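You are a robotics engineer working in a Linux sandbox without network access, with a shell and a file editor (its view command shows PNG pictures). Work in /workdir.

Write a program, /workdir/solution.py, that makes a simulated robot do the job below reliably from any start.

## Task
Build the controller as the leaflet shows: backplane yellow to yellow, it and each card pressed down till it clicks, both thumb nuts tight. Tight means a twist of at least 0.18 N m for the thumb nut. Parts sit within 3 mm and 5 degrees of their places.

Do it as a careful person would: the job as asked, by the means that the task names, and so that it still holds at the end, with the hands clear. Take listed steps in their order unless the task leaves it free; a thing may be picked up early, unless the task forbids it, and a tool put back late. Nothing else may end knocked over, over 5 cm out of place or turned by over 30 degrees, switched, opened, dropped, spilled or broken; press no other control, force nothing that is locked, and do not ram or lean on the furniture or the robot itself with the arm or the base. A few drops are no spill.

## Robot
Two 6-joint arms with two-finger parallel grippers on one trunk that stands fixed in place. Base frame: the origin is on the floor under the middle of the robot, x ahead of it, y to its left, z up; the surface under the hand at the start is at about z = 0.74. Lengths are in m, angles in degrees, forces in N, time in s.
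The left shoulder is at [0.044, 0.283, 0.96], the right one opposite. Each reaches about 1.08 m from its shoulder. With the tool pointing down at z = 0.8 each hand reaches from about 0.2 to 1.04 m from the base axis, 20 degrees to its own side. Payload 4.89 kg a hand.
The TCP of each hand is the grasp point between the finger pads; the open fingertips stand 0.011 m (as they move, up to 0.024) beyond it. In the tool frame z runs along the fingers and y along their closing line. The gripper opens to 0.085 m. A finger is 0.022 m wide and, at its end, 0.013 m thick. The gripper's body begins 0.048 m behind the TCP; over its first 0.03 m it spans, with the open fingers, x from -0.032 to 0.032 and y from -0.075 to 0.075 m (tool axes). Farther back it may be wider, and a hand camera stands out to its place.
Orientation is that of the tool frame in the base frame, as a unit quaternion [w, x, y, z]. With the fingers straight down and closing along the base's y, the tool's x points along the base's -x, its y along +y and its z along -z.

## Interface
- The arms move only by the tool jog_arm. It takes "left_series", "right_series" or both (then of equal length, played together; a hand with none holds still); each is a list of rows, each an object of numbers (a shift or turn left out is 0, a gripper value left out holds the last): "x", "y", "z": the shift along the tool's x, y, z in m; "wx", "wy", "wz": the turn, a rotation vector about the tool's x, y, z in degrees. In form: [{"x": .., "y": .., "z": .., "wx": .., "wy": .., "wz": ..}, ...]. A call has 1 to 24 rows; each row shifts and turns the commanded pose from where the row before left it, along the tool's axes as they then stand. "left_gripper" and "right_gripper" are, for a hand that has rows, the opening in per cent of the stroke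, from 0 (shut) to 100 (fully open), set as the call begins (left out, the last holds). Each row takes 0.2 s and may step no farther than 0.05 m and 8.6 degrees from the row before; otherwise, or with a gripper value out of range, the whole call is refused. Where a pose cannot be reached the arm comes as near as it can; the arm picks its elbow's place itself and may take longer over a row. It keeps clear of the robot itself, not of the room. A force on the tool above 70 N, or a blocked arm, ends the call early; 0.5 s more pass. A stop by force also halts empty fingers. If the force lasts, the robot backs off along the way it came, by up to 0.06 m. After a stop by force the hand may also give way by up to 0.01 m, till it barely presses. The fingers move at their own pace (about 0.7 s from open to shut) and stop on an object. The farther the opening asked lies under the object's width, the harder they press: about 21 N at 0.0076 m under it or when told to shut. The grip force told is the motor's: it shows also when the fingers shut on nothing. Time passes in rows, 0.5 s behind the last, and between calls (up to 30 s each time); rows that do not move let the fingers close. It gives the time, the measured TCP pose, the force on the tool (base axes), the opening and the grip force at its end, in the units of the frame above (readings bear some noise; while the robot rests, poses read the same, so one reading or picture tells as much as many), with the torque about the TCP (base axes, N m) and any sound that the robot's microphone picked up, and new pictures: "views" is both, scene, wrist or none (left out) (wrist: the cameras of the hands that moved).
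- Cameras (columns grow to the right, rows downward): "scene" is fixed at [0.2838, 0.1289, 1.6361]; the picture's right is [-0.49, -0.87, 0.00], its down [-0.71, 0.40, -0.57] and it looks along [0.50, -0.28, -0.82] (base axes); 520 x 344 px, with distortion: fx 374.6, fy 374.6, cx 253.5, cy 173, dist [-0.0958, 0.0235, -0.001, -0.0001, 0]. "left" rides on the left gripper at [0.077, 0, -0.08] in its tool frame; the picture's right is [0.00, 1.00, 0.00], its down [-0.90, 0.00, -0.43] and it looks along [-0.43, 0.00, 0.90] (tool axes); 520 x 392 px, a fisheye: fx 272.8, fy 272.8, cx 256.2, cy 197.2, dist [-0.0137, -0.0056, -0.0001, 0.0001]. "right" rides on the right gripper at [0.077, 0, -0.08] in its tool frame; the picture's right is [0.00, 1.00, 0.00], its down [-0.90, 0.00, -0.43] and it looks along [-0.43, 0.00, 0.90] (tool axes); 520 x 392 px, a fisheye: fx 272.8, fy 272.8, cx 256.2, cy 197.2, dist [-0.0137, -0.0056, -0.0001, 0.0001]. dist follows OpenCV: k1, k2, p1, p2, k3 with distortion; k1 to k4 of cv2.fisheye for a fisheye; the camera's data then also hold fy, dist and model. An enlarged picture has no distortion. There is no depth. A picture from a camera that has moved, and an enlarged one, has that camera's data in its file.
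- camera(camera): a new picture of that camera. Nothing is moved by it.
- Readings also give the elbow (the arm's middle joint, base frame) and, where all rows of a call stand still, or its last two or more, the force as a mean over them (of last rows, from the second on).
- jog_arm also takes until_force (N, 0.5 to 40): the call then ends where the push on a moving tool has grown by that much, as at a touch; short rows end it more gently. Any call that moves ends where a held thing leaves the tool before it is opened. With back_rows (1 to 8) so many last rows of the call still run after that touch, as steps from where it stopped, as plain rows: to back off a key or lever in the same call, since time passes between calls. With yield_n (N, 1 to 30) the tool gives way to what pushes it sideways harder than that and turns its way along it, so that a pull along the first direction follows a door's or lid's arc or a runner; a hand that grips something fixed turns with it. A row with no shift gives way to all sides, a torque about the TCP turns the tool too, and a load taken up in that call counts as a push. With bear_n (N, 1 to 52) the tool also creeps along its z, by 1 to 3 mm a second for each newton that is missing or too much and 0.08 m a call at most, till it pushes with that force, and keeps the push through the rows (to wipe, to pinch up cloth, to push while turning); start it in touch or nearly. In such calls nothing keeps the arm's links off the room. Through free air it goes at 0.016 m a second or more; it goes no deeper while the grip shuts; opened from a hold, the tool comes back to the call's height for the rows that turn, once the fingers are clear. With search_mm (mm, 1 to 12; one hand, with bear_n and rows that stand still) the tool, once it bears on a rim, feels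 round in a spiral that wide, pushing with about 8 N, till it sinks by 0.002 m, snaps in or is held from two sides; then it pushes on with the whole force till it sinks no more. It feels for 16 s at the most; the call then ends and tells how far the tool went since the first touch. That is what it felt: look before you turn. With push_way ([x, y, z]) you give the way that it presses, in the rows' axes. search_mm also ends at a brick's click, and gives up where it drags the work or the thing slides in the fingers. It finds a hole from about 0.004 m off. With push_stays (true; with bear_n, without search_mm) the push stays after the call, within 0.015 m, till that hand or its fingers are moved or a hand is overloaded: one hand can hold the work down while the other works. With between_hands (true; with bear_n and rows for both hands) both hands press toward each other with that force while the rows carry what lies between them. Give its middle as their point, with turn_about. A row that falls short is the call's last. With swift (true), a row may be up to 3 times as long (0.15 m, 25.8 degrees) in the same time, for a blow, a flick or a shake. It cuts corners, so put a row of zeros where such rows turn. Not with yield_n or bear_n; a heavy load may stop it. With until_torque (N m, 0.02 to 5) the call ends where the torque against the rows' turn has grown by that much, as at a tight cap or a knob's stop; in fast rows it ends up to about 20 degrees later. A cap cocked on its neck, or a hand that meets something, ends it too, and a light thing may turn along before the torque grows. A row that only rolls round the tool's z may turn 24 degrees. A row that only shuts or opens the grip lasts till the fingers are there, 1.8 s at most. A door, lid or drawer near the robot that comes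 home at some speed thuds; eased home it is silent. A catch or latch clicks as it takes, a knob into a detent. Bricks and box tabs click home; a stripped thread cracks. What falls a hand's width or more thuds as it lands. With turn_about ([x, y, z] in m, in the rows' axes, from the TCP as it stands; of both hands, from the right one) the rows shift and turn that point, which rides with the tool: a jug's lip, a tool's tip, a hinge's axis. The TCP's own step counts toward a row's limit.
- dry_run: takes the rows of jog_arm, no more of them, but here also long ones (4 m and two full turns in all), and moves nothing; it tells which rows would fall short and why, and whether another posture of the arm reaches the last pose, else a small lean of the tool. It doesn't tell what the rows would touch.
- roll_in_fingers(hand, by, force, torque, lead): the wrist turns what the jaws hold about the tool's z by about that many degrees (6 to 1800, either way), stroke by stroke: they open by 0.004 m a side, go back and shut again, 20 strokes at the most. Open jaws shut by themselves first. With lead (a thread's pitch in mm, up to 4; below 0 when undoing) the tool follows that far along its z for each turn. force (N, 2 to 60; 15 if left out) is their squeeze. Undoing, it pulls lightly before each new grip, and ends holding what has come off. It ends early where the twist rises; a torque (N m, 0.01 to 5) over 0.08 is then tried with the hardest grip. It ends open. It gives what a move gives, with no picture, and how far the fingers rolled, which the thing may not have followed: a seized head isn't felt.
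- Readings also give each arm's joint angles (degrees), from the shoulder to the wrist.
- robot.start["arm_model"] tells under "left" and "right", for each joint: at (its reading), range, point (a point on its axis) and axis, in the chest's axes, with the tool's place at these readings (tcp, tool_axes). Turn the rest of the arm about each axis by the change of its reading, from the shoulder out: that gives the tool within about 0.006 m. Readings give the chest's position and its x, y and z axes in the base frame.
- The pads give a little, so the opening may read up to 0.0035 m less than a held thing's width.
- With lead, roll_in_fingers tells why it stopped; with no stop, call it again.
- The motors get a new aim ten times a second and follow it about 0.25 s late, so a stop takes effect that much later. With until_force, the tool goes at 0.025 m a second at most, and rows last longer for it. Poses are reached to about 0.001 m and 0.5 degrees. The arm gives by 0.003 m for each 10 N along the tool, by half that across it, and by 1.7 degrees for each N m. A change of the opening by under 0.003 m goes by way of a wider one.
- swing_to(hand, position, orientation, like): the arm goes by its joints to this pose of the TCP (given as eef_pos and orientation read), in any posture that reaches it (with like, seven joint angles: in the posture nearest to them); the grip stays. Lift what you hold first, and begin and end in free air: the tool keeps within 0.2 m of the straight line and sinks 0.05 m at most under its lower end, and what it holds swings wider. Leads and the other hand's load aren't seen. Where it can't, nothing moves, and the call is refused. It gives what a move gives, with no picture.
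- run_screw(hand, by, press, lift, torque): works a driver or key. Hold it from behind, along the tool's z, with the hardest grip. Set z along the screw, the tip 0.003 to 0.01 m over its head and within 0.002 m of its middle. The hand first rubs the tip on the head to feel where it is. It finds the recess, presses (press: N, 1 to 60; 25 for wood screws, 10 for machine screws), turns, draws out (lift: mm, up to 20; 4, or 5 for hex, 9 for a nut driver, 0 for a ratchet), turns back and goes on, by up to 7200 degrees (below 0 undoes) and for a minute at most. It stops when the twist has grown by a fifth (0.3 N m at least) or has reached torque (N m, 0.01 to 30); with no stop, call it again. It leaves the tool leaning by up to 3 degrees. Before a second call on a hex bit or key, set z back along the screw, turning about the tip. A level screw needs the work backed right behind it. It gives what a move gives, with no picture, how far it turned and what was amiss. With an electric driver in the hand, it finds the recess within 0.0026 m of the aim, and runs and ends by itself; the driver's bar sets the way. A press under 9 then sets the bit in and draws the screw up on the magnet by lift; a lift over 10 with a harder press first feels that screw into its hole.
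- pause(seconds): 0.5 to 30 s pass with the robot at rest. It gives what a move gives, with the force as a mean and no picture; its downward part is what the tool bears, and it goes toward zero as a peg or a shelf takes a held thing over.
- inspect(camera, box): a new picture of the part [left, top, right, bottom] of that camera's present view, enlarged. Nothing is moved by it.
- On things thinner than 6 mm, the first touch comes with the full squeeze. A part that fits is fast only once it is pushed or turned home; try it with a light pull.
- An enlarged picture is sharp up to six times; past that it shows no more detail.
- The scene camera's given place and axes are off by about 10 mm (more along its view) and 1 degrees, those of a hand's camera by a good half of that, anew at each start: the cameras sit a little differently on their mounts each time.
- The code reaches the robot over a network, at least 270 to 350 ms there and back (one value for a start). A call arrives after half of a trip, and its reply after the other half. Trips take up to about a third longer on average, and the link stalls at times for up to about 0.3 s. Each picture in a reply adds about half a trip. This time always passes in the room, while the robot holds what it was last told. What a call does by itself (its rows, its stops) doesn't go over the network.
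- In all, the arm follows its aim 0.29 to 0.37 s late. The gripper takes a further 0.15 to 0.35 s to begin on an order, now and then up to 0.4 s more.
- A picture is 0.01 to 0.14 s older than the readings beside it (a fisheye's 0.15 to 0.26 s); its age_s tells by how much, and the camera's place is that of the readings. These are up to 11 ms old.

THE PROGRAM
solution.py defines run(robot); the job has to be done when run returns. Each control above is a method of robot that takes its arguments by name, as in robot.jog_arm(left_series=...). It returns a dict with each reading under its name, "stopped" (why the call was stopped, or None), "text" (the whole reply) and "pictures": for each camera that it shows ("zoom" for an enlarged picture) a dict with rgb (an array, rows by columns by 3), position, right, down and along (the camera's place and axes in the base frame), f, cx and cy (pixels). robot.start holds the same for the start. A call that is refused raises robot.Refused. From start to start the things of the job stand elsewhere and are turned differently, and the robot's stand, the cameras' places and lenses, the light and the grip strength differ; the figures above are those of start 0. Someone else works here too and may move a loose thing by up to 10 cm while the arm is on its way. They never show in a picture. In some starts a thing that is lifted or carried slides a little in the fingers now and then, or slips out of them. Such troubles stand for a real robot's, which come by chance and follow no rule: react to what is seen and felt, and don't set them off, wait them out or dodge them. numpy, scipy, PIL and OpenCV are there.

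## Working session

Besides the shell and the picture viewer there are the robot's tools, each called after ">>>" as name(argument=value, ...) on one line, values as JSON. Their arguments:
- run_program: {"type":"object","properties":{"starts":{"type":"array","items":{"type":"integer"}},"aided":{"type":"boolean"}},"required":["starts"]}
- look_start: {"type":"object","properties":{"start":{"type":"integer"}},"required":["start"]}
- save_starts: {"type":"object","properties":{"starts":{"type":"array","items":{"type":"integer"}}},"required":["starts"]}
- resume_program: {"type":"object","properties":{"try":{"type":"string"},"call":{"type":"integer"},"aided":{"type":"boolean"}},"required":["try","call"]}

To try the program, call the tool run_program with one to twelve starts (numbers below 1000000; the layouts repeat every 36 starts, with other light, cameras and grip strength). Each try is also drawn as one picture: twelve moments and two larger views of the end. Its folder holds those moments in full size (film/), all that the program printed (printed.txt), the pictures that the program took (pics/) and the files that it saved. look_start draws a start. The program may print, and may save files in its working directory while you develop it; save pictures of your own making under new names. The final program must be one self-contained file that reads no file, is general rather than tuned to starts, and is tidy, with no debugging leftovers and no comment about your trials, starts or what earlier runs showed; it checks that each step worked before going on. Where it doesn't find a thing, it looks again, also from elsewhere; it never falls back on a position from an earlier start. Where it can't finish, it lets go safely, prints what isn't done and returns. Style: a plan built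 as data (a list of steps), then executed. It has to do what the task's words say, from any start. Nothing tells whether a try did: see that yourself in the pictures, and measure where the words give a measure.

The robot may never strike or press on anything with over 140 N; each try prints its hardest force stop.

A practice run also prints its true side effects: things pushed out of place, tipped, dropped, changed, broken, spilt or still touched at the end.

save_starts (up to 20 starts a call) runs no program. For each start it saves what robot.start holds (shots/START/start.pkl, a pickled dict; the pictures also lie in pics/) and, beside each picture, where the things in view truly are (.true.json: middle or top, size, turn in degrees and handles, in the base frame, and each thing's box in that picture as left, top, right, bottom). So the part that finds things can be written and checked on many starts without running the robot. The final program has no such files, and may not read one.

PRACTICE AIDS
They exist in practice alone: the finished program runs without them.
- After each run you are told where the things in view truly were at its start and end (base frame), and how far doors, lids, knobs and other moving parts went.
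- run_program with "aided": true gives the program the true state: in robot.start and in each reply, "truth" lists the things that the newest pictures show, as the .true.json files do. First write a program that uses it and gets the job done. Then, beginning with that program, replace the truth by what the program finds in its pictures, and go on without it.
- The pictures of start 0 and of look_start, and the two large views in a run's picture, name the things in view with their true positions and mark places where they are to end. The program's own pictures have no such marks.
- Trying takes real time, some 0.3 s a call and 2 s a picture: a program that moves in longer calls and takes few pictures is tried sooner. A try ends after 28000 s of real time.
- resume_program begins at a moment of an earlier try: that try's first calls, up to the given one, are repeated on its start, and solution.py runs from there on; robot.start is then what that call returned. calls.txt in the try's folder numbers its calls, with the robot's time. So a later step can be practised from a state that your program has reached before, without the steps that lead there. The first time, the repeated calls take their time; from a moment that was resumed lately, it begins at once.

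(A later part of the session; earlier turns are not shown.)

```bash
cd /workdir; python3 dev/sum.py 036; grep -v "\[\] \[\]" /tmp/surv.txt; wc -l /tmp/surv.txt; echo; sed -n '/install retaining bar/,$p' runs/036_start236/log.txt | cut -c1-220 | grep -v "ranked" | head -90
```

```text
036_start219 drag-cage lay-nut lay-nut bac red blu whi gre gre yel fil ^ fan bar nut nut >> The controller is built. 1280s
036_start223 drag-cage drag-cage bac red blu whi gre gre [slip] <v39 ok e1 t89/89> lay-green <v50 ok e2 t89/89> gre* yel fil ^ fan bar nut nut >> The controller is built. 1826s
036_start226 drag-cage drag-cage rake-bar lay-bar lay-nut bac red blu whi gre gre yel fil ^ fan bar nut nut [nut lay elsewhere] nut [nut lay elsewhere] nut >> The controller is built. 1445s
036_start228 lay-bar [slip] <v17 ok e1 t0/0> lay-nut bac red blu [slip] <v38 ok e2 t28/28> blu* whi gre gre [slip] <v58 ok e2 t0/2 rack> gre ^ yel fil ^ fan bar [slip] <v85 ok e3 t0/0> bar [slip] <v97 ok e2 t0/0> bar nut nut >> The controller is built. 1751s
036_start229 lay-bar bac red blu whi gre gre [slip] <v36 ok e2 t0/2 rack> gre yel fil ^ fan [slip] <v58 ok e1 t0/0 stand> fan bar nut nut >> Stopped: row 1 steps farther than a row can; nothing moved. 1335s >> Not done: thumb nut
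036_start230 lay-bar bac red blu whi gre gre yel fil ^ fan bar nut nut >> The controller is built. 1222s
036_start231 lay-nut bac red blu whi ^ gre gre yel fil ^ fan bar nut nut >> The controller is built. 1199s
036_start232 lay-nut bac red blu whi [slip] <v29 ok e2 t35/35> whi* [slip] <v40 ok e0 t35/35> whi* ^ ^ gre gre yel fil ^ fan bar nut nut >> The controller is built. 1508s
036_start233 lay-bar bac red blu whi gre gre yel [slip] <v38 ok e1 t0/2 rack> yel fil ^ fan bar nut [slip] <v64 ok e1 t179/180> lay-nut <v75 ok e2 t171/180> lay-nut <v86 ok e2 t91/90> lay-nut <v97 ok e2 t0/0> nut nut >> The controller is built. 1665s
036_start234 lay-nut lay-nut bac red [red needs another grip] red ^ ^ blu whi gre ^ ^ gre yel fil ^ ^ fan bar nut nut >> The controller is built. 1448s
036_start235 drag-cage lay-nut bac [backplane lay elsewhere] bac red blu whi gre gre yel fil ^ fan bar nut nut >> The controller is built. 1234s
036_start236 lay-nut lay-nut drag-cage rake-bar bac red [slip] <v31 ok e1 t0/2 rack> red [slip] <v43 ok e2 t0/3 rack> red ^ blu whi gre gre yel fil ^ ^ fan bar [bar needs another grip] bar [bar needs another grip] bar [bar needs another grip] bar POP nut nut >> The controller is built. 1601s
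029_start22 46s [] [('thumb nut', array([5.1, 0. ]))]
029_start33 39s [] [('thumb nut', array([5.6, 0. ]))]
030_start158 37s [] [('retaining bar', array([5.1, 0.6]))]
030_start174 34s [] [('retaining bar', array([6.8, 0.9]))]
031_start0 30s ['cassette stand'] []
031_start13 31s ['cassette stand'] []
031_start5 32s ['cassette stand'] [('thumb nut', array([5.4, 0. ]))]
032_start186 30s [] [('air filter', array([5.1, 0.1])), ('fan cassette', array([5. , 0.1])), ('backplane', array([5.7, 0.2])), ('retaining bar', array([5.3, 2. ]))]
032_start191 28s [] [('retaining bar', array([6.5, 0.2])), ('thumb nut', array([5.4, 0. ]))]
033_start192 29s [] [('thumb nut', array([7., 0.]))]
033_start195 40s ['cassette stand'] []
033_start198 29s [] [('retaining bar', array([6.3, 0.3])), ('thumb nut', array([6.4, 0. ])), ('thumb nut', array([9.8, 0. ]))]
034_start207 30s [] [('air filter', array([5.2, 0.1])), ('fan cassette', array([5.1, 0.1]))]
034_start210 28s [] [('thumb nut', array([6.5, 0. ]))]
034_start216 39s [] [('thumb nut', array([6.3, 0. ])), ('thumb nut', array([7.3, 0. ]))]
65 /tmp/surv.txt

[431 1054s v71] == install retaining bar right lean 5 w 18 from [ 916. -170.  740.] yaw 108 tilt 0 to [ 802. -151.  842.] yaw 91 tilt 0 (0s)
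[434 1060s v72]   fit retaining bar  [12.1  0.2 -0.   0.  -0.   0.1] sup 0.82 col 0.98 err [  3.6 -12.7  -0.2] yaw -0.2 tilt 0
[434 1060s v72] >> Trouble: the retaining bar needs another grip.
[434 1060s v72] == install retaining bar right lean 0 w 18 from [ 913. -159.  740.] yaw 108 tilt 0 to [ 802. -151.  842.] yaw 91 tilt 0 (0s)
[436 1063s v73]   fit retaining bar  [13.9  0.   0.   0.  -0.   0. ] sup 0.98 col 0.98 err [-0.7  0.5 -0.1] yaw -0.2 tilt 0
[436 1063s v73] >> Trouble: the retaining bar needs another grip.
[436 1063s v73] == install retaining bar right lean 10 w 18 from [ 908. -146.  740.] yaw 108 tilt 0 to [ 802. -151.  842.] yaw 91 tilt 0 (0s)
[438 1066s v74]   fit retaining bar  [ 1.1  0.9  0.   0.  -0.   0. ] sup 0.98 col 1.00 err [-1.9  1.3 -0.1] yaw -0.2 tilt 0
[438 1066s v74] >> Trouble: the retaining bar needs another grip.
[438 1066s v74] == install retaining bar right lean 15 w 18 from [ 907. -145.  740.] yaw 108 tilt 0 to [ 802. -151.  842.] yaw 91 tilt 0 (0s)
[440 1069s v75]   fit retaining bar  [-0.2 -1.6 -0.   0.   0.   0. ] sup 0.96 col 0.96 err [-0.3  1.6 -0.2] yaw -0.2 tilt 0
[444 1079s v76]   fit retaining bar  [ 0.3  1.8  0.  -0.  -0.   0.1] sup 0.91 col 0.96 err [-2.1  1.3 -0.1] yaw -0.1 tilt 0
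[447 1087s v76]   grip 0 Ft [-0.  -0.1 -0.2] M [-0.7 -4.4  0.2] w 18.3
[450 1094s v76]    ! heard: pop
[452 1096s v77]   fit cage  [-1.6 -6.3 -0.   0.   0.   3.3] sup 0.88 col 0.00 err [-0.2 -0.3  0.2] yaw -0.1 tilt 0
[452 1096s v77]   fit retaining bar HELD [ 2.7  0.6 -1.   0.   4.3  0.2] sup 0.80 col 0.00 err [-1.3  2.2  6. ] yaw 0.7 tilt 7
[454 1103s v77]   touch 8.8 short F [ 2.3 -0.3 -0.2]
[460 1114s v77]   ease True Ft [-1.8 -3.5 -1.7] M [ 19.9 -29.9  48.1] w 18.1
[461 1115s v77]   touch 6.3 short F [0.3 0.1 0.4]
[467 1125s v77]   ease False Ft [-2.7 -2.2 -7.8] M [ 12.5 -16.   32.7] w 18.1
[467 1125s v77]   down at 15.7
[470 1129s v78]   fit cage  [-1.2 -1.7  0.   0.   0.   0.4] sup 0.86 col 0.00 err [-1.   0.8  0.3] yaw 0.3 tilt 0
[470 1129s v78]   fit retaining bar HELD [ 1.1 -0.3  1.2  0.  -1.5 -0.4] sup 0.59 col 0.00 err [-5.   3.8 10. ] yaw 2.4 tilt 6
[472 1136s v78]   touch 6.3 short F [ 1.6  0.3 -0.1]
[478 1147s v78]   ease False Ft [-3.2  1.1 -9. ] M [ 7.8  0.8 31.1] w 18.3
[478 1147s v78]   down at 16.2
[481 1150s v79]   fit cage  [ 0.4 -0.8  0.  -0.  -0.   0.3] sup 0.81 col 0.00 err [-1.7  0.4  0.3] yaw 0.6 tilt 0
[481 1150s v79]   fit retaining bar HELD [-3.  -0.6 -5.  -0.   3.4 -0.3] sup 0.90 col 0.00 err [-6.2  0.2  2.9] yaw 3.0 tilt 4
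[483 1157s v79]   touch 8.0 short F [ 1.7  0.  -0.4]
[489 1167s v79]   ease True Ft [ 0.2 -3.4  0.3] M [24.4 -2.2 36.6] w 18.5
[490 1169s v79]   touch -1.7 short F [ 3.5 -0.7 -1. ]
[496 1179s v79]   ease True Ft [-1.  -0.1 -1.5] M [ 10.6 -29.8  42.4] w 18.5
[497 1182s v79]    ! heard: snap
[497 1182s v79]   touch 8.1 short F [-0.7  0.3  0.5]
[497 1182s v79]   ease False Ft [-0.5  0.7 -0.4] M [  8.9 -27.8  35.5] w 18.1
[497 1182s v79]   down at 2.3
[498 1184s v79]   grip 28 Ft [ 0.   1.  -0.1] M [-2.6 -0.1 -1.1] w 28.5
[499 1186s v79] == install thumb nut left lean 0 w 27 from [768. 276. 740.] yaw 0 tilt 0 to [783. -25. 858.] yaw -25 tilt 0 (0s)
[503 1195s v80]   fit thumb nut  [-0.3  0.  -0.  -0.   0.  -0. ] sup 0.70 col 0.94 err [ 0.5  0.1 -0.2] yaw -54.0 tilt 0
[507 1205s v81]   fit thumb nut  [-1.1 -0.7 -0.  -0.   0.   0. ] sup 0.93 col 0.91 err [-0.7 -0.6 -0.2] yaw -54.0 tilt 0
[510 1212s v81]   grip 0 Ft [ 0.6  0.4 -0.4] M [ 0. -1.  1.] w 26.9
[514 1221s v82]   fit cage  [ 0.5  2.4 -0.   0.  -0.  -0.4] sup 0.80 col 0.72 err [0.7 0.2 0.2] yaw 0.1 tilt 0
[514 1221s v82]   fit thumb nut HELD [-0.1  0.   0.  -0.   0.3 -0. ] sup 0.91 col 0.89 err [-0.6  1.  -0.8] yaw -53.4 tilt 0
[516 1226s v82]   touch 7.8 short F [-4.4  1.7  0.7]
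[522 1237s v82]   ease False Ft [ 1.5 -1.3 -8.3] M [-17.9   2.   -0.9] w 26.9
[522 1237s v82]   down at 1.6
[524 1242s v82]   caught Ft [1.1 3.4 3.9] M [-2.1 -3.6  2. ] w 26.9
[526 1308s v82]    ! fingers rolled: 970.0
[527 1392s v82]    ! fingers rolled: 831.0 stopped: the twist at the wrist rose to the torque asked for
[528 1393s v82]   grip 40 Ft [ 0.4 -0.3  0.2] M [0. 0. 0.] w 39.5
[529 1395s v82] == install thumb nut right lean 0 w 27 from [ 840. -624.  740.] yaw 0 tilt 0 to [ 805. -273.  858.] yaw 14 tilt 0 (0s)
[533 1406s v83]   fit thumb nut  [ 1.5 -1.3  0.   0.   0.   0. ] sup 0.81 col 0.91 err [ 1.  -0.5 -0.2] yaw -85.0 tilt 0
[537 1415s v84]   fit thumb nut  [-0.6  0.4  0.  -0.   0.   0. ] sup 0.93 col 0.91 err [ 0.4 -0.2 -0.2] yaw -85.0 tilt 0
[540 1423s v84]   grip 0 Ft [1.  0.1 0. ] M [-0.6  1.3  3. ] w 26.1
[544 1432s v85]   fit cage  [-0.7 -0.1 -0.   0.   0.   0.5] sup 0.75 col 0.00 err [1.6 0.8 0.2] yaw -0.3 tilt 0
[544 1432s v85]   fit thumb nut HELD [ 0.3 -0.1  0.4 -0.1 -0.3 -0. ] sup 0.79 col 0.89 err [ 1.8  1.3 -0.8] yaw -84.8 tilt 1
[546 1438s v85]   touch 4.3 short F [0.2 0.  0.8]
[552 1448s v85]   ease True Ft [ 2.6 -1.  -7.3] M [ 0.8  9.  -2. ] w 26.1
[553 1449s v85]   down at -1.6
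[555 1455s v85]   caught Ft [-2.2 -0.6  4.4] M [-8.1  0.3 -3. ] w 26.6
[557 1520s v85]    ! fingers rolled: 960.0
[558 1592s v85]    ! fingers rolled: 857.0 stopped: the twist at the wrist rose to the torque asked for
[559 1594s v85]   grip 40 Ft [0.  0.1 0.7] M [-1.4 -3.9  1. ] w 40.0
[562 1601s v85] >> The controller is built.
```

```bash
cd /workdir; tail -32 runs/036_start229/log.txt | cut -c1-240
```

```text
[411 1052s v68]   caught Ft [3.3 1.5 3.3] M [-2.2 -0.3 -1. ] w 26.7
[413 1120s v68]    ! fingers rolled: 970.0
[414 1194s v68]    ! fingers rolled: 874.0 stopped: the twist at the wrist rose to the torque asked for
[415 1195s v68]   grip 40 Ft [-0.7 -0.9  0.3] M [ 2.9 -0.9  0. ] w 40.1
[416 1197s v68] == install thumb nut right lean 0 w 27 from [669.  61. 740.] yaw -0 tilt 0 to [ 819. -258.  858.] yaw -16 tilt 0 (1s)
[419 1205s v69]   fit thumb nut  [ 0.3  1.7  0.  -0.   0.   0. ] sup 0.75 col 0.94 err [ 1.1  0.6 -0.2] yaw -67.0 tilt 0
[423 1215s v70]   fit thumb nut  [ 0.2 -0.6  0.   0.  -0.   0. ] sup 0.93 col 0.88 err [ 1.3  0.  -0.2] yaw -67.0 tilt 0
[426 1223s v70]   grip 0 Ft [-0.   1.5 -2.2] M [-1.6  1.5 -3. ] w 26.1
[431 1234s v71]   fit cage  [-0.2 -0.3  0.   0.   0.   0.2] sup 0.73 col 0.00 err [ 0.7 -0.5  0.3] yaw -0.0 tilt 0
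[431 1234s v71]   fit thumb nut HELD [ 3.3  1.1  0.5  0.2 -0.5 -0. ] sup 0.71 col 0.89 err [ 3.9  0.1 -3.1] yaw -65.3 tilt 0
[433 1241s v71]   touch 3.5 short F [-0.3 -0.2  0.3]
[439 1252s v71]   ease True Ft [-1.  -0.9 -7. ] M [-2.5 -7.2  2. ] w 26.1
[439 1252s v71]   down at -3.1
[448 1272s v72]   fit cage  [-0.4 -0.5  0.   0.   0.   0.3] sup 0.73 col 0.00 err [ 0.1 -0.2  0.3] yaw 0.3 tilt 0
[448 1272s v72]   fit thumb nut HELD [ 2.4  0.9  0.3  0.2 -0.7  0. ] sup 0.55 col 0.89 err [ 6.1  0.4 -4.7] yaw -64.9 tilt 0
[450 1279s v72]   touch 1.8 short F [0.  0.5 0. ]
[456 1291s v72]   ease True Ft [ 2.  -0.8 -7.5] M [ 2.2 -2.8  1. ] w 26.1
[456 1291s v72]   down at -5.6
[459 1295s v73]   fit cage  [ 0.2  0.4  0.   0.   0.  -0.2] sup 0.74 col 0.00 err [ 0.5 -0.2  0.3] yaw 0.1 tilt 0
[459 1295s v73]   fit thumb nut HELD [ 3.5  1.3  0.3  0.2 -0.6  0. ] sup 0.47 col 0.89 err [ 9.4  1.  -7.9] yaw -64.7 tilt 1
[461 1301s v73]   touch 1.5 short F [-0.3  0.8  0.9]
[467 1313s v73]   ease True Ft [ 0.4 -0.7 -6.3] M [-13.8  -3.   -0.4] w 25.5
[467 1313s v73]   down at -5.7
[470 1316s v74]   fit cage  [-0.1 -0.1 -0.   0.   0.  -0.2] sup 0.79 col 0.00 err [ 0.4 -0.2  0.2] yaw -0.1 tilt 0
[470 1316s v74]   fit thumb nut HELD [-0.1  0.   0.4  0.2 -0.6  0. ] sup 0.62 col 0.89 err [ 8.6  0.5 -7.8] yaw -64.9 tilt 2
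[472 1323s v74]   touch 2.7 short F [ 0.2 -0.6 -0.1]
[478 1335s v74]   ease True Ft [ 2.4 -1.  -6.3] M [-11.7  -2.8  -2.5] w 25.5
[478 1335s v74]   down at -4.4
[478 1335s v74] >> Stopped: row 1 steps farther than a row can; nothing moved.
[482 1349s v74]   touch 5.1 short F [-0.6 -0.4  0.2]
[483 1351s v74]   grip 40 Ft [-0.1  0.6  0.1] M [ 0.4  2.2 -1.1] w 39.7
[486 1359s v74] >> Not done: thumb nut
```

View /workdir/runs/036_start236/film.png

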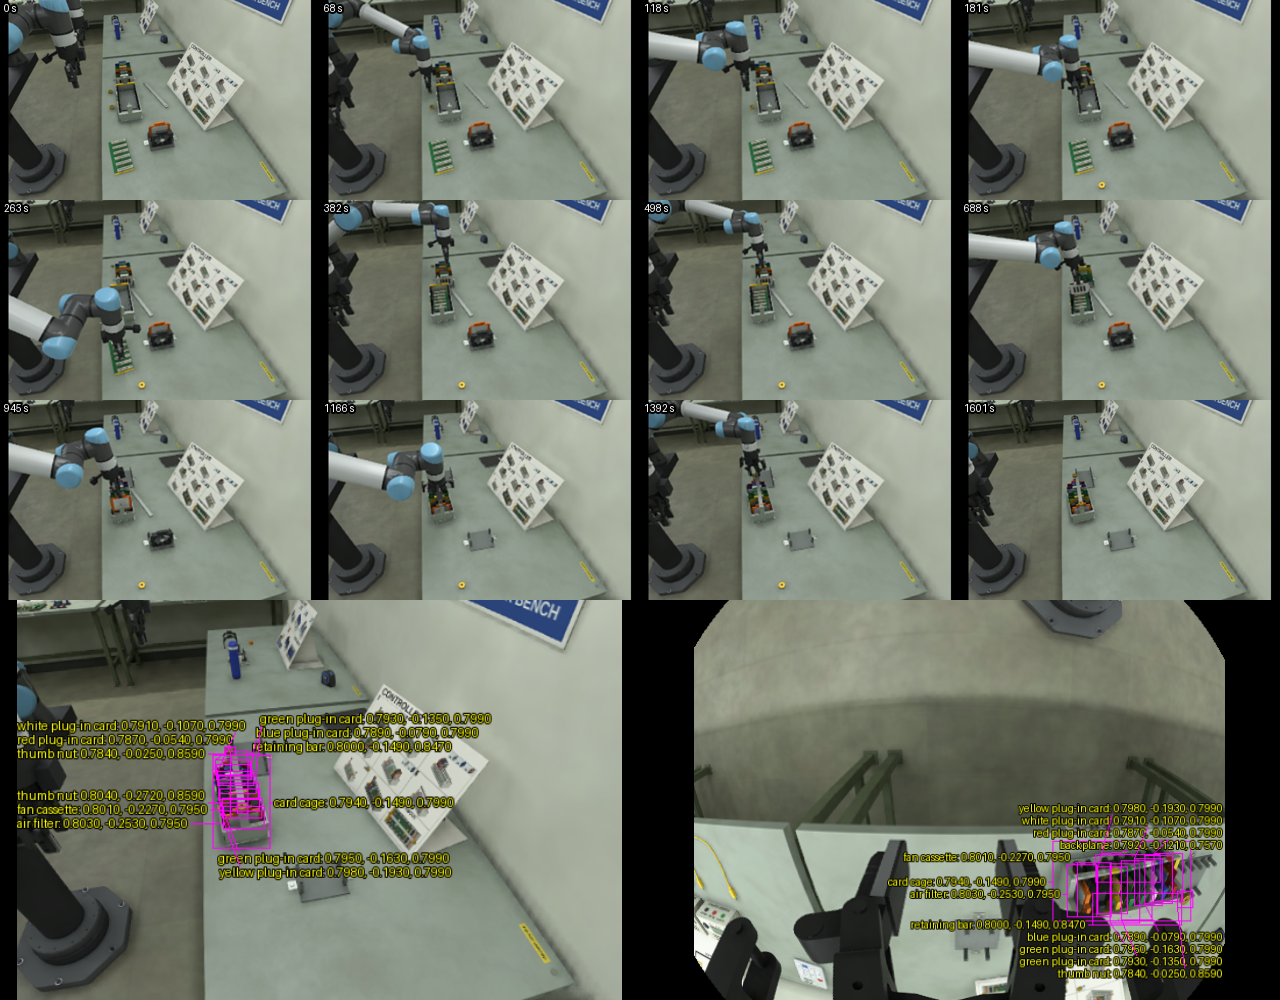

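```bash
cd /workdir; cat dev/see.py; python3 dev/see.py a236 3 1 1 036_start236:75,76,77,78,79,82; python3 dev/see.py a229 3 1 1 036_start229:70,71,72,73,74,68
```

```text
exec(open('/workdir/dev/off.py').read())
# see.py out cols scale overlay run:n,n,n ...   (overlay 2: state of the NEXT view, i.e. after the fit)
ims=[]
for a in sys.argv[5:]:
    run,ns=a.split(':')
    for n in ns.split(','):
        b,v=getview(run,int(n));im=draw(v,b.things if sys.argv[4]=='1' else [],b.things,float(sys.argv[3]))
        cv2.putText(im,f'{run} v{n}',(4,14),0,.45,(0,255,255));ims.append(im)
mont(ims,f'/workdir/v/{sys.argv[1]}.png',int(sys.argv[2]))
```

View /workdir/v/a236.png

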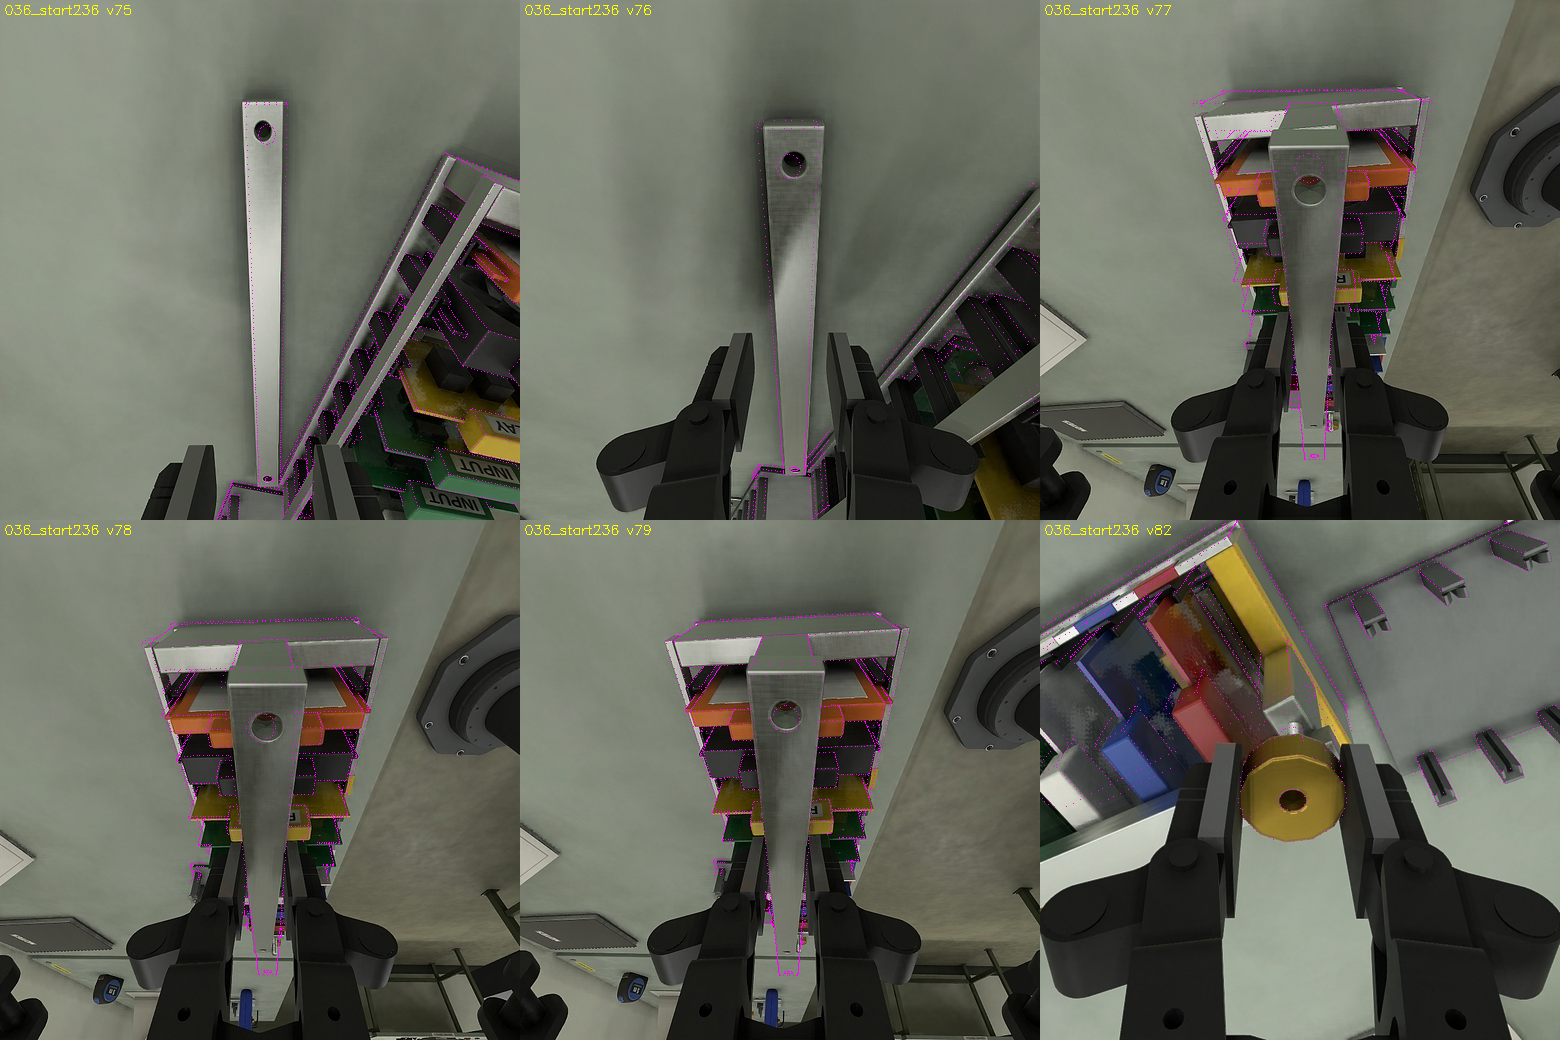

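View /workdir/v/a229.png

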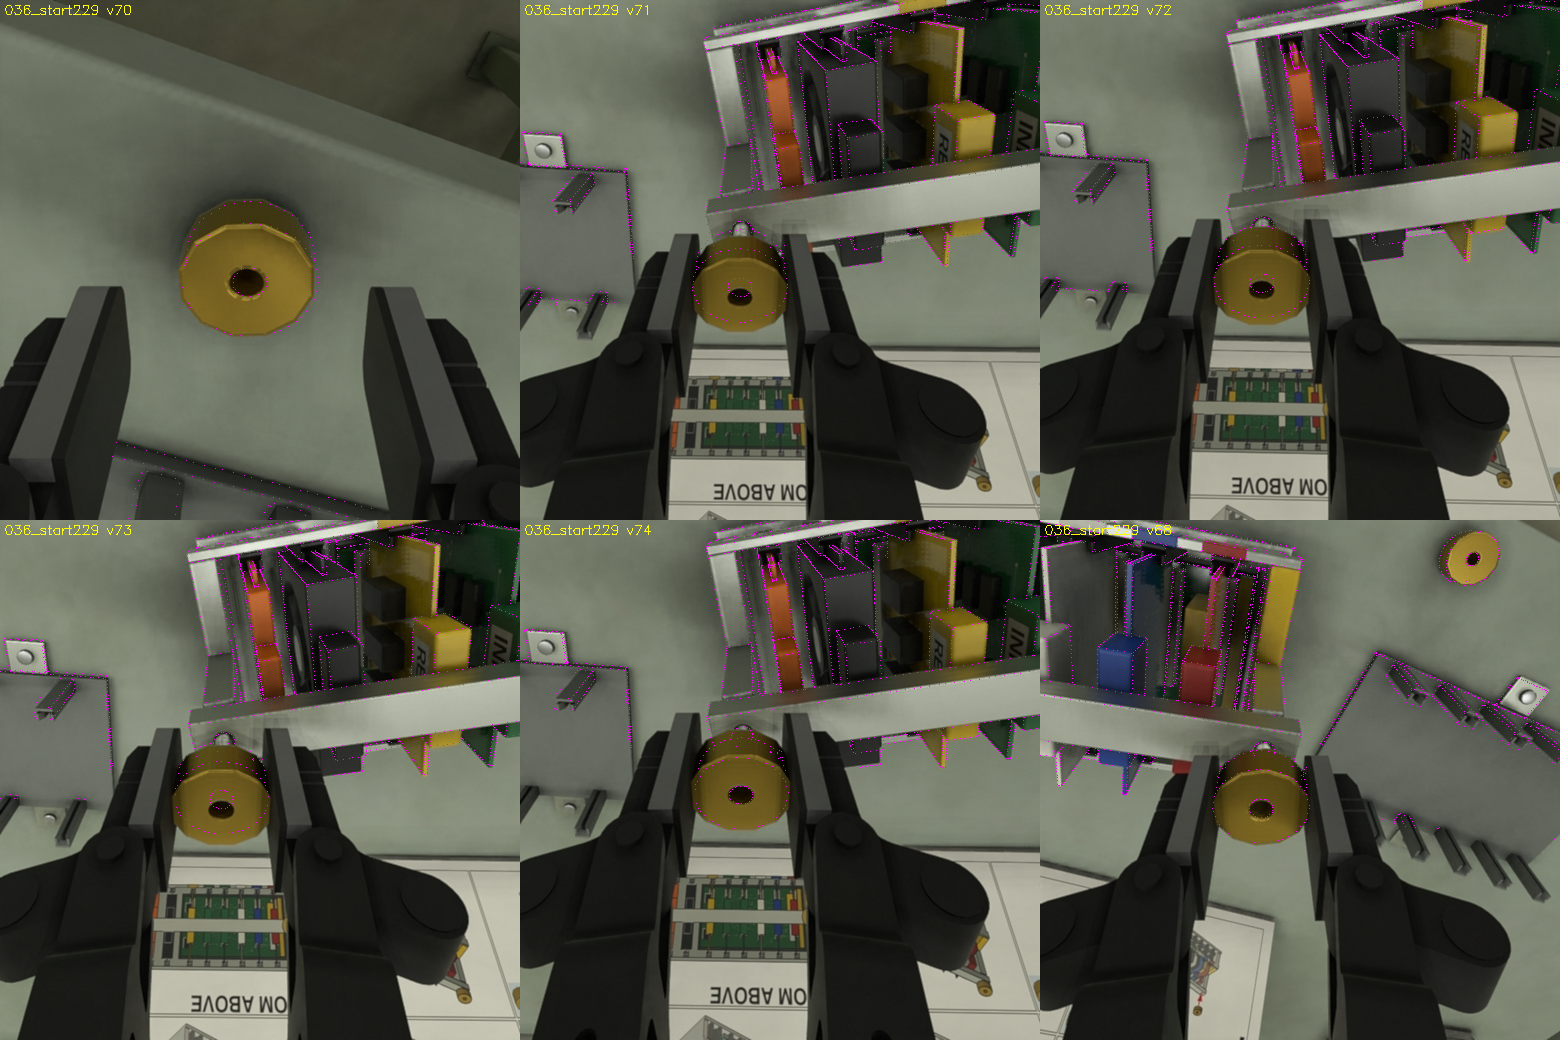

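```bash
cd /workdir; sed -n '/drag cage/,/install backplane/p' runs/036_start236/log.txt | cut -c1-200; grep -h -A4 "== rake" runs/03[3-6]*/log.txt | grep -v "^--" | cut -c1-190; cat src/e_planning.py
```

```text
[48 152s v9] == drag cage right lean 0 w 12 from [ 841. -151.  740.] yaw -90 tilt 0 to [ 801. -151.  740.] yaw -90 tilt 0 (13s)
[51 172s v10]   fit cage  [-0.4 -0.1  0.   0.  -0.   0.1] sup 0.95 col 0.98 err [-0.   0.1  0.3] yaw 0.3 tilt 0
[54 180s v11]   fit cage  [-0.2 -0.2  0.1  0.  -0.   0. ] sup 0.89 col 0.98 err [-0.3  0.3  0.3] yaw 0.3 tilt 0
[57 189s v11]   grip 0 Ft [ 1.7  0.4 -0.9] M [ -9.9 -16.1  -2. ] w 12.1
[59 194s v11]   grip 28 Ft [-0.2 -0.6  0.9] M [ 3.  0. -1.] w 27.4
[61 196s v12]   fit cage  [-0.9  1.1  0.   0.  -0.   0.2] sup 0.91 col 0.99 err [-0.8  0.6  0.3] yaw 0.4 tilt 0
[61 196s v12] == rake retaining bar right lean 30 w 85 from [1004.  -99.  740.] yaw 108 tilt 0 to [ 911. -174.  750.] yaw 108 tilt 25 (6s)
[64 210s v13]   fit retaining bar  [ 2.  -0.1 -0.   0.  -0.   0.2] sup 0.95 col 1.00 err [-1.2  1.  -0.2] yaw 0.6 tilt 0
[68 221s v14]   fit retaining bar  [ 0.  -1.1  0.  -0.   0.  -0.1] sup 0.54 col 0.74 err [-0.1  1.3 -0.1] yaw 0.4 tilt 0
[73 235s v15]   fit retaining bar  [ 0.   2.4 -0.  -0.   0.  -0.8] sup 0.91 col 0.99 err [  7.4 -24.1  -0.2] yaw -0.3 tilt 0
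[73 235s v15] == install backplane right lean 0 w 38 from [ 773. -475.  740.] yaw 97 tilt 0 to [ 802. -122.  751.] yaw -90 tilt 0 (7s)
[196 583s v61] == rake retaining bar right lean 30 w 85 from [1002.  -99.  740.] yaw 108 tilt 0 to [ 903. -155.  750.] yaw 108 tilt 25 (6s)
[199 597s v62]   fit retaining bar  [ 0.6 -2.9 -0.  -0.   0.  -0. ] sup 0.86 col 1.00 err [-0.   0.  -0.2] yaw 0.4 tilt 0
[203 608s v63]   fit retaining bar  [ 0. -1. -0. -0. -0.  0.] sup 0.65 col 0.45 err [ 0.9  0.3 -0.2] yaw 0.5 tilt 0
[205 613s v63]   touch 0.6 short F [-0.4 -0.7 -0.1]
[208 620s v64]   fit retaining bar  [-0.   7.2  0.   0.  -0.  -0.1] sup 0.10 col 0.72 err [ 20.1 -20.2  -0.1] yaw 27.4 tilt 0
[44 145s v10] == rake retaining bar right lean 35 w 85 from [1049. -218.  740.] yaw -83 tilt 0 to [ 914. -233.  752.] yaw -83 tilt 30 (3s)
[47 155s v11]   fit retaining bar  [ 2.   1.1 -0.  -0.   0.  -0. ] sup 0.96 col 1.00 err [-0.7 -0.4 -0.2] yaw -0.4 tilt 0
[51 166s v12]   fit retaining bar  [ 0.   0.2  0.   0.   0.  -0.2] sup 0.77 col 0.41 err [-0.6 -0.4 -0.1] yaw -0.5 tilt 0
[53 172s v12]   touch 0.1 short F [ 0.3  0.2 -0.4]
[57 181s v13]   fit retaining bar  [ 1.4 -0.6 -0.  -0.  -0.  -0.3] sup 0.78 col 0.96 err [-0.7 -0.7 -0.2] yaw 0.2 tilt 0
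[53 163s v14] == rake retaining bar right lean 30 w 85 from [1027. -199.  740.] yaw 113 tilt 0 to [ 980. -219.  744.] yaw 113 tilt 10 (3s)
[56 174s v15]   fit retaining bar  [-2.3 -1.4 -0.   0.  -0.  -1. ] sup 0.87 col 1.00 err [ 1.2 -0.  -0.2] yaw 0.4 tilt 0
[60 184s v16]   fit retaining bar  [ 0.  -0.4  0.  -0.   0.   0.1] sup 0.59 col 0.86 err [ 1.6  0.1 -0.1] yaw 0.4 tilt 0
[65 195s v17]   fit retaining bar  [-0.8  0.   0.  -0.   0.   0.9] sup 0.74 col 0.94 err [ 1.2  0.7 -0.1] yaw 0.4 tilt 0
[65 195s v17] == lay retaining bar right lean 11 w 18 from [ 987. -216.  740.] yaw 113 tilt 0 to [ 894. -642.  740.] yaw 180 tilt 0 (5s)
[41 138s v11] == rake retaining bar right lean 30 w 85 from [1027. -199.  740.] yaw -68 tilt 0 to [ 980. -219.  744.] yaw -68 tilt 10 (6s)
[45 158s v12]   fit retaining bar  [ 0.4  2.8 -0.  -0.   0.   0.3] sup 0.87 col 1.00 err [ 2.2  1.2 -0.2] yaw 0.5 tilt 0
[49 169s v13]   fit retaining bar  [-0.  -1.3 -0.   0.   0.  -0.2] sup 0.67 col 0.84 err [ 1.   0.7 -0.2] yaw 0.3 tilt 0
[51 175s v13]   touch 0.2 short F [ 0.3 -1.   0.5]
[54 180s v14]   fit retaining bar  [ 1.7 -0.6  0.  -0.  -0.  -0.1] sup 0.77 col 0.98 err [ 0.3 -0.8 -0.1] yaw 0.2 tilt 0
[61 196s v12] == rake retaining bar right lean 30 w 85 from [1004.  -99.  740.] yaw 108 tilt 0 to [ 911. -174.  750.] yaw 108 tilt 25 (6s)
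[64 210s v13]   fit retaining bar  [ 2.  -0.1 -0.   0.  -0.   0.2] sup 0.95 col 1.00 err [-1.2  1.  -0.2] yaw 0.6 tilt 0
[68 221s v14]   fit retaining bar  [ 0.  -1.1  0.  -0.   0.  -0.1] sup 0.54 col 0.74 err [-0.1  1.3 -0.1] yaw 0.4 tilt 0
[73 235s v15]   fit retaining bar  [ 0.   2.4 -0.  -0.   0.  -0.8] sup 0.91 col 0.99 err [  7.4 -24.1  -0.2] yaw -0.3 tilt 0
[73 235s v15] == install backplane right lean 0 w 38 from [ 773. -475.  740.] yaw 97 tilt 0 to [ 802. -122.  751.] yaw -90 tilt 0 (7s)


# ---------------------------------------------------------------- room to move

HOVER, FAR = 25.0, 30.0
BENCH_TOP = Thing("table", Shape([box(2000, 2000, (-50, 0))], spacing=4000), pose(z=TABLE))
JOINT = box(56, 56, 56)


def apart(boxes, others, frames):
    """For each frame, how far each of the other boxes lies from each of the boxes, along the boxes' axes."""
    middles = (frames[:, :3, :3] @ others.mean(1).T + frames[:, :3, 3:])[:, :, None]
    spans = (np.abs(frames[:, :3, :3]) @ np.ptp(others, axis=1).T / 2)[:, :, None]
    return (np.abs(middles - boxes.mean(1).T[..., None]) - spans - np.ptp(boxes, axis=1).T[..., None] / 2).max(1)


def gap(boxes, others, frames):
    """The least distance between two sets of boxes, of which the second lies in each of the frames."""
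    return np.maximum(apart(boxes, others, frames), apart(others, boxes, inv(frames)).transpose(0, 2, 1)).min((1, 2))


def clearance(boxes, frames, things):
    """How far the things are from the boxes in each of the frames; FAR at the most."""
    back, hull = inv(frames.reshape(-1, 4, 4)), np.array([[boxes[:, 0].min(0), boxes[:, 1].max(0)]])
    least = np.full(len(back), FAR)
    for thing in things:
        places = back @ thing.place
        near = np.flatnonzero(gap(hull, thing.shape.bounds[None], places) < least)
        for some in np.array_split(near, len(near) // 500 + 1) if len(near) else ():
            least[some] = np.minimum(least[some], gap(boxes, thing.shape.boxes, places[some]))
    return least.reshape(frames.shape[:-2])


def finger_boxes(width, opening):
    """The room that the fingers take as they shut from an opening to a width."""
    inner, outer, tip = width / 2, opening / 2, fingertip(width)
    return np.array(mirrored("y", box(7, (inner, outer + 7), (tip - 4, tip)),
                             box(11, (inner, outer + 13), (tip - 38, tip - 4))))


def hand_boxes(opening):
    inner, tip = opening / 2, fingertip(opening)
    return np.array([box(20, inner + 20, (-50, tip - 34)), box(15, inner + 38, (-50, tip - 42)),
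                     box(20, 64 + opening / 7, (-120, -42)), box(38, 45, (-240, -48)),
                     box((-56, 102), 25, (-125, -72))])


def wrist_points(side, T):
    """The middles of cubes whose bottoms lie as low as the wrist's joints and the thinner links behind them."""
    wrist, knuckle, end, elbow = posture(side, T).joints
    links = np.stack([(knuckle + end) / 2, end, 0.8 * end + 0.2 * elbow]) + (0, 0, 12)
    return np.stack([wrist, knuckle, *links], -2)


def strain(side, T, caution):
    """How near the arm is to its limits; infinite past them."""
    arm, lean = posture(side, T), 180 - tilt_of(T)
    roll = np.abs(arm.roll)
    effort = 0.25 * np.maximum(0, 45 - arm.spare) + 0.2 * np.maximum(0, roll - 140) + 0.01 * roll + 0.5 * lean
    return np.where((arm.spare > 6 + caution) & (roll < 172.5 - caution / 4) & (lean < 62), effort, np.inf)


def hardship(side, T, hold, opening, things, caution, margin):
    """How hard it is to come to each of the tool poses and to leave it, with that margin to the things."""
    effort = strain(side, T, caution)

    def add(cost):
        left = effort < np.inf
        effort[left] += cost(T[left], margin[left])

    def cramp(room, least):
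        return np.where(room > least, 2 * np.maximum(0, 7 - room), np.inf)

    fingers, hand, solid = finger_boxes(hold.width, opening), hand_boxes(opening), things + [BENCH_TOP]
    add(lambda T, _: np.maximum(strain(side, backed(T, HOVER), caution), strain(side, raised(T, hold.rise), caution))
        - strain(side, T, caution))
    add(lambda T, _: np.where(clearance(fingers, T, [BENCH_TOP]) > 0.4, 0, np.inf))
    add(lambda T, more: cramp(clearance(hand, T, solid), 3 + more))
    add(lambda T, more: cramp(clearance(fingers, T, things), 1 + more))
    add(lambda T, _: cramp(clearance(JOINT[None], placed(wrist_points(side, T)), solid).min(1), 8))
    add(lambda T, _: cramp(clearance(np.r_[fingers, hand], backed(T, HOVER), things), 1))
    return effort


def cells(points):
    """The indices of these points in the maps of the bench."""
    index = np.rint((points[..., :2] - BENCH[0, 0]) / CELL).astype(int)
    return tuple(np.moveaxis(np.clip(index, 0, np.array(BENCH.shape[:2]) - 1), -1, 0))


def heights(things, margin=0):
    """A map of the things' tops, widened by the margin. It is 0 where there are none."""
    tops = np.zeros(BENCH.shape[:2], np.float32)
    solids = [apply(thing.place, corners(b)) for thing in things for b in thing.shape.boxes]
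    for points in sorted(solids, key=lambda points: points[:, 2].max()):
        cv2.fillConvexPoly(tops, cv2.convexHull(np.c_[cells(points)[::-1]].astype(np.int32)), points[:, 2].max())
    return cv2.dilate(tops, disc(2 * margin / CELL))


def inland(mask):
    """How far each cell lies within a mask of the bench."""
    return cv2.distanceTransform(mask.astype(np.uint8), cv2.DIST_L2, 3) * CELL


def skimming(side, way, points, relief, wall, slope):
    """The way lifted till these points of the tool pass over the relief, and drawn into reach and off the wall."""
    lowest, rows = way[:, 2, 3].copy(), np.arange(len(way))
    for _ in range(60):
        joints = (wrist_points(side, way)[:, :, None] + corners(JOINT) * [0.7, 0.7, 1]).reshape(len(way), -1, 3)
        body = np.concatenate([points @ way[:, :3, :3].transpose(0, 2, 1) + way[:, None, :3, 3], joints], 1)
        least = np.maximum(lowest, way[:, 2, 3] + (relief[cells(body)] - body[..., 2]).max(1))
        lift = (least - slope * np.maximum(0, np.abs(rows[:, None] - rows) - 0.5)).max(1) - way[:, 2, 3]
        way[:, 2, 3] += lift
        beyond = np.maximum(0, 6 - posture(side, way).spare)
        stuck = (beyond > 0) | (wall[cells(body)] > body[..., 2] + lift[:, None]).any(1)
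        if not stuck.any():
            break
        back = SHOULDER[side][:2] - way[stuck, :2, 3]
        way[stuck, :2, 3] += back * ((4 + beyond[stuck] / 2) / lengths(back))[:, None]
    return [*way, raised(way[-1], least[-1] - way[-1, 2, 3])]
```

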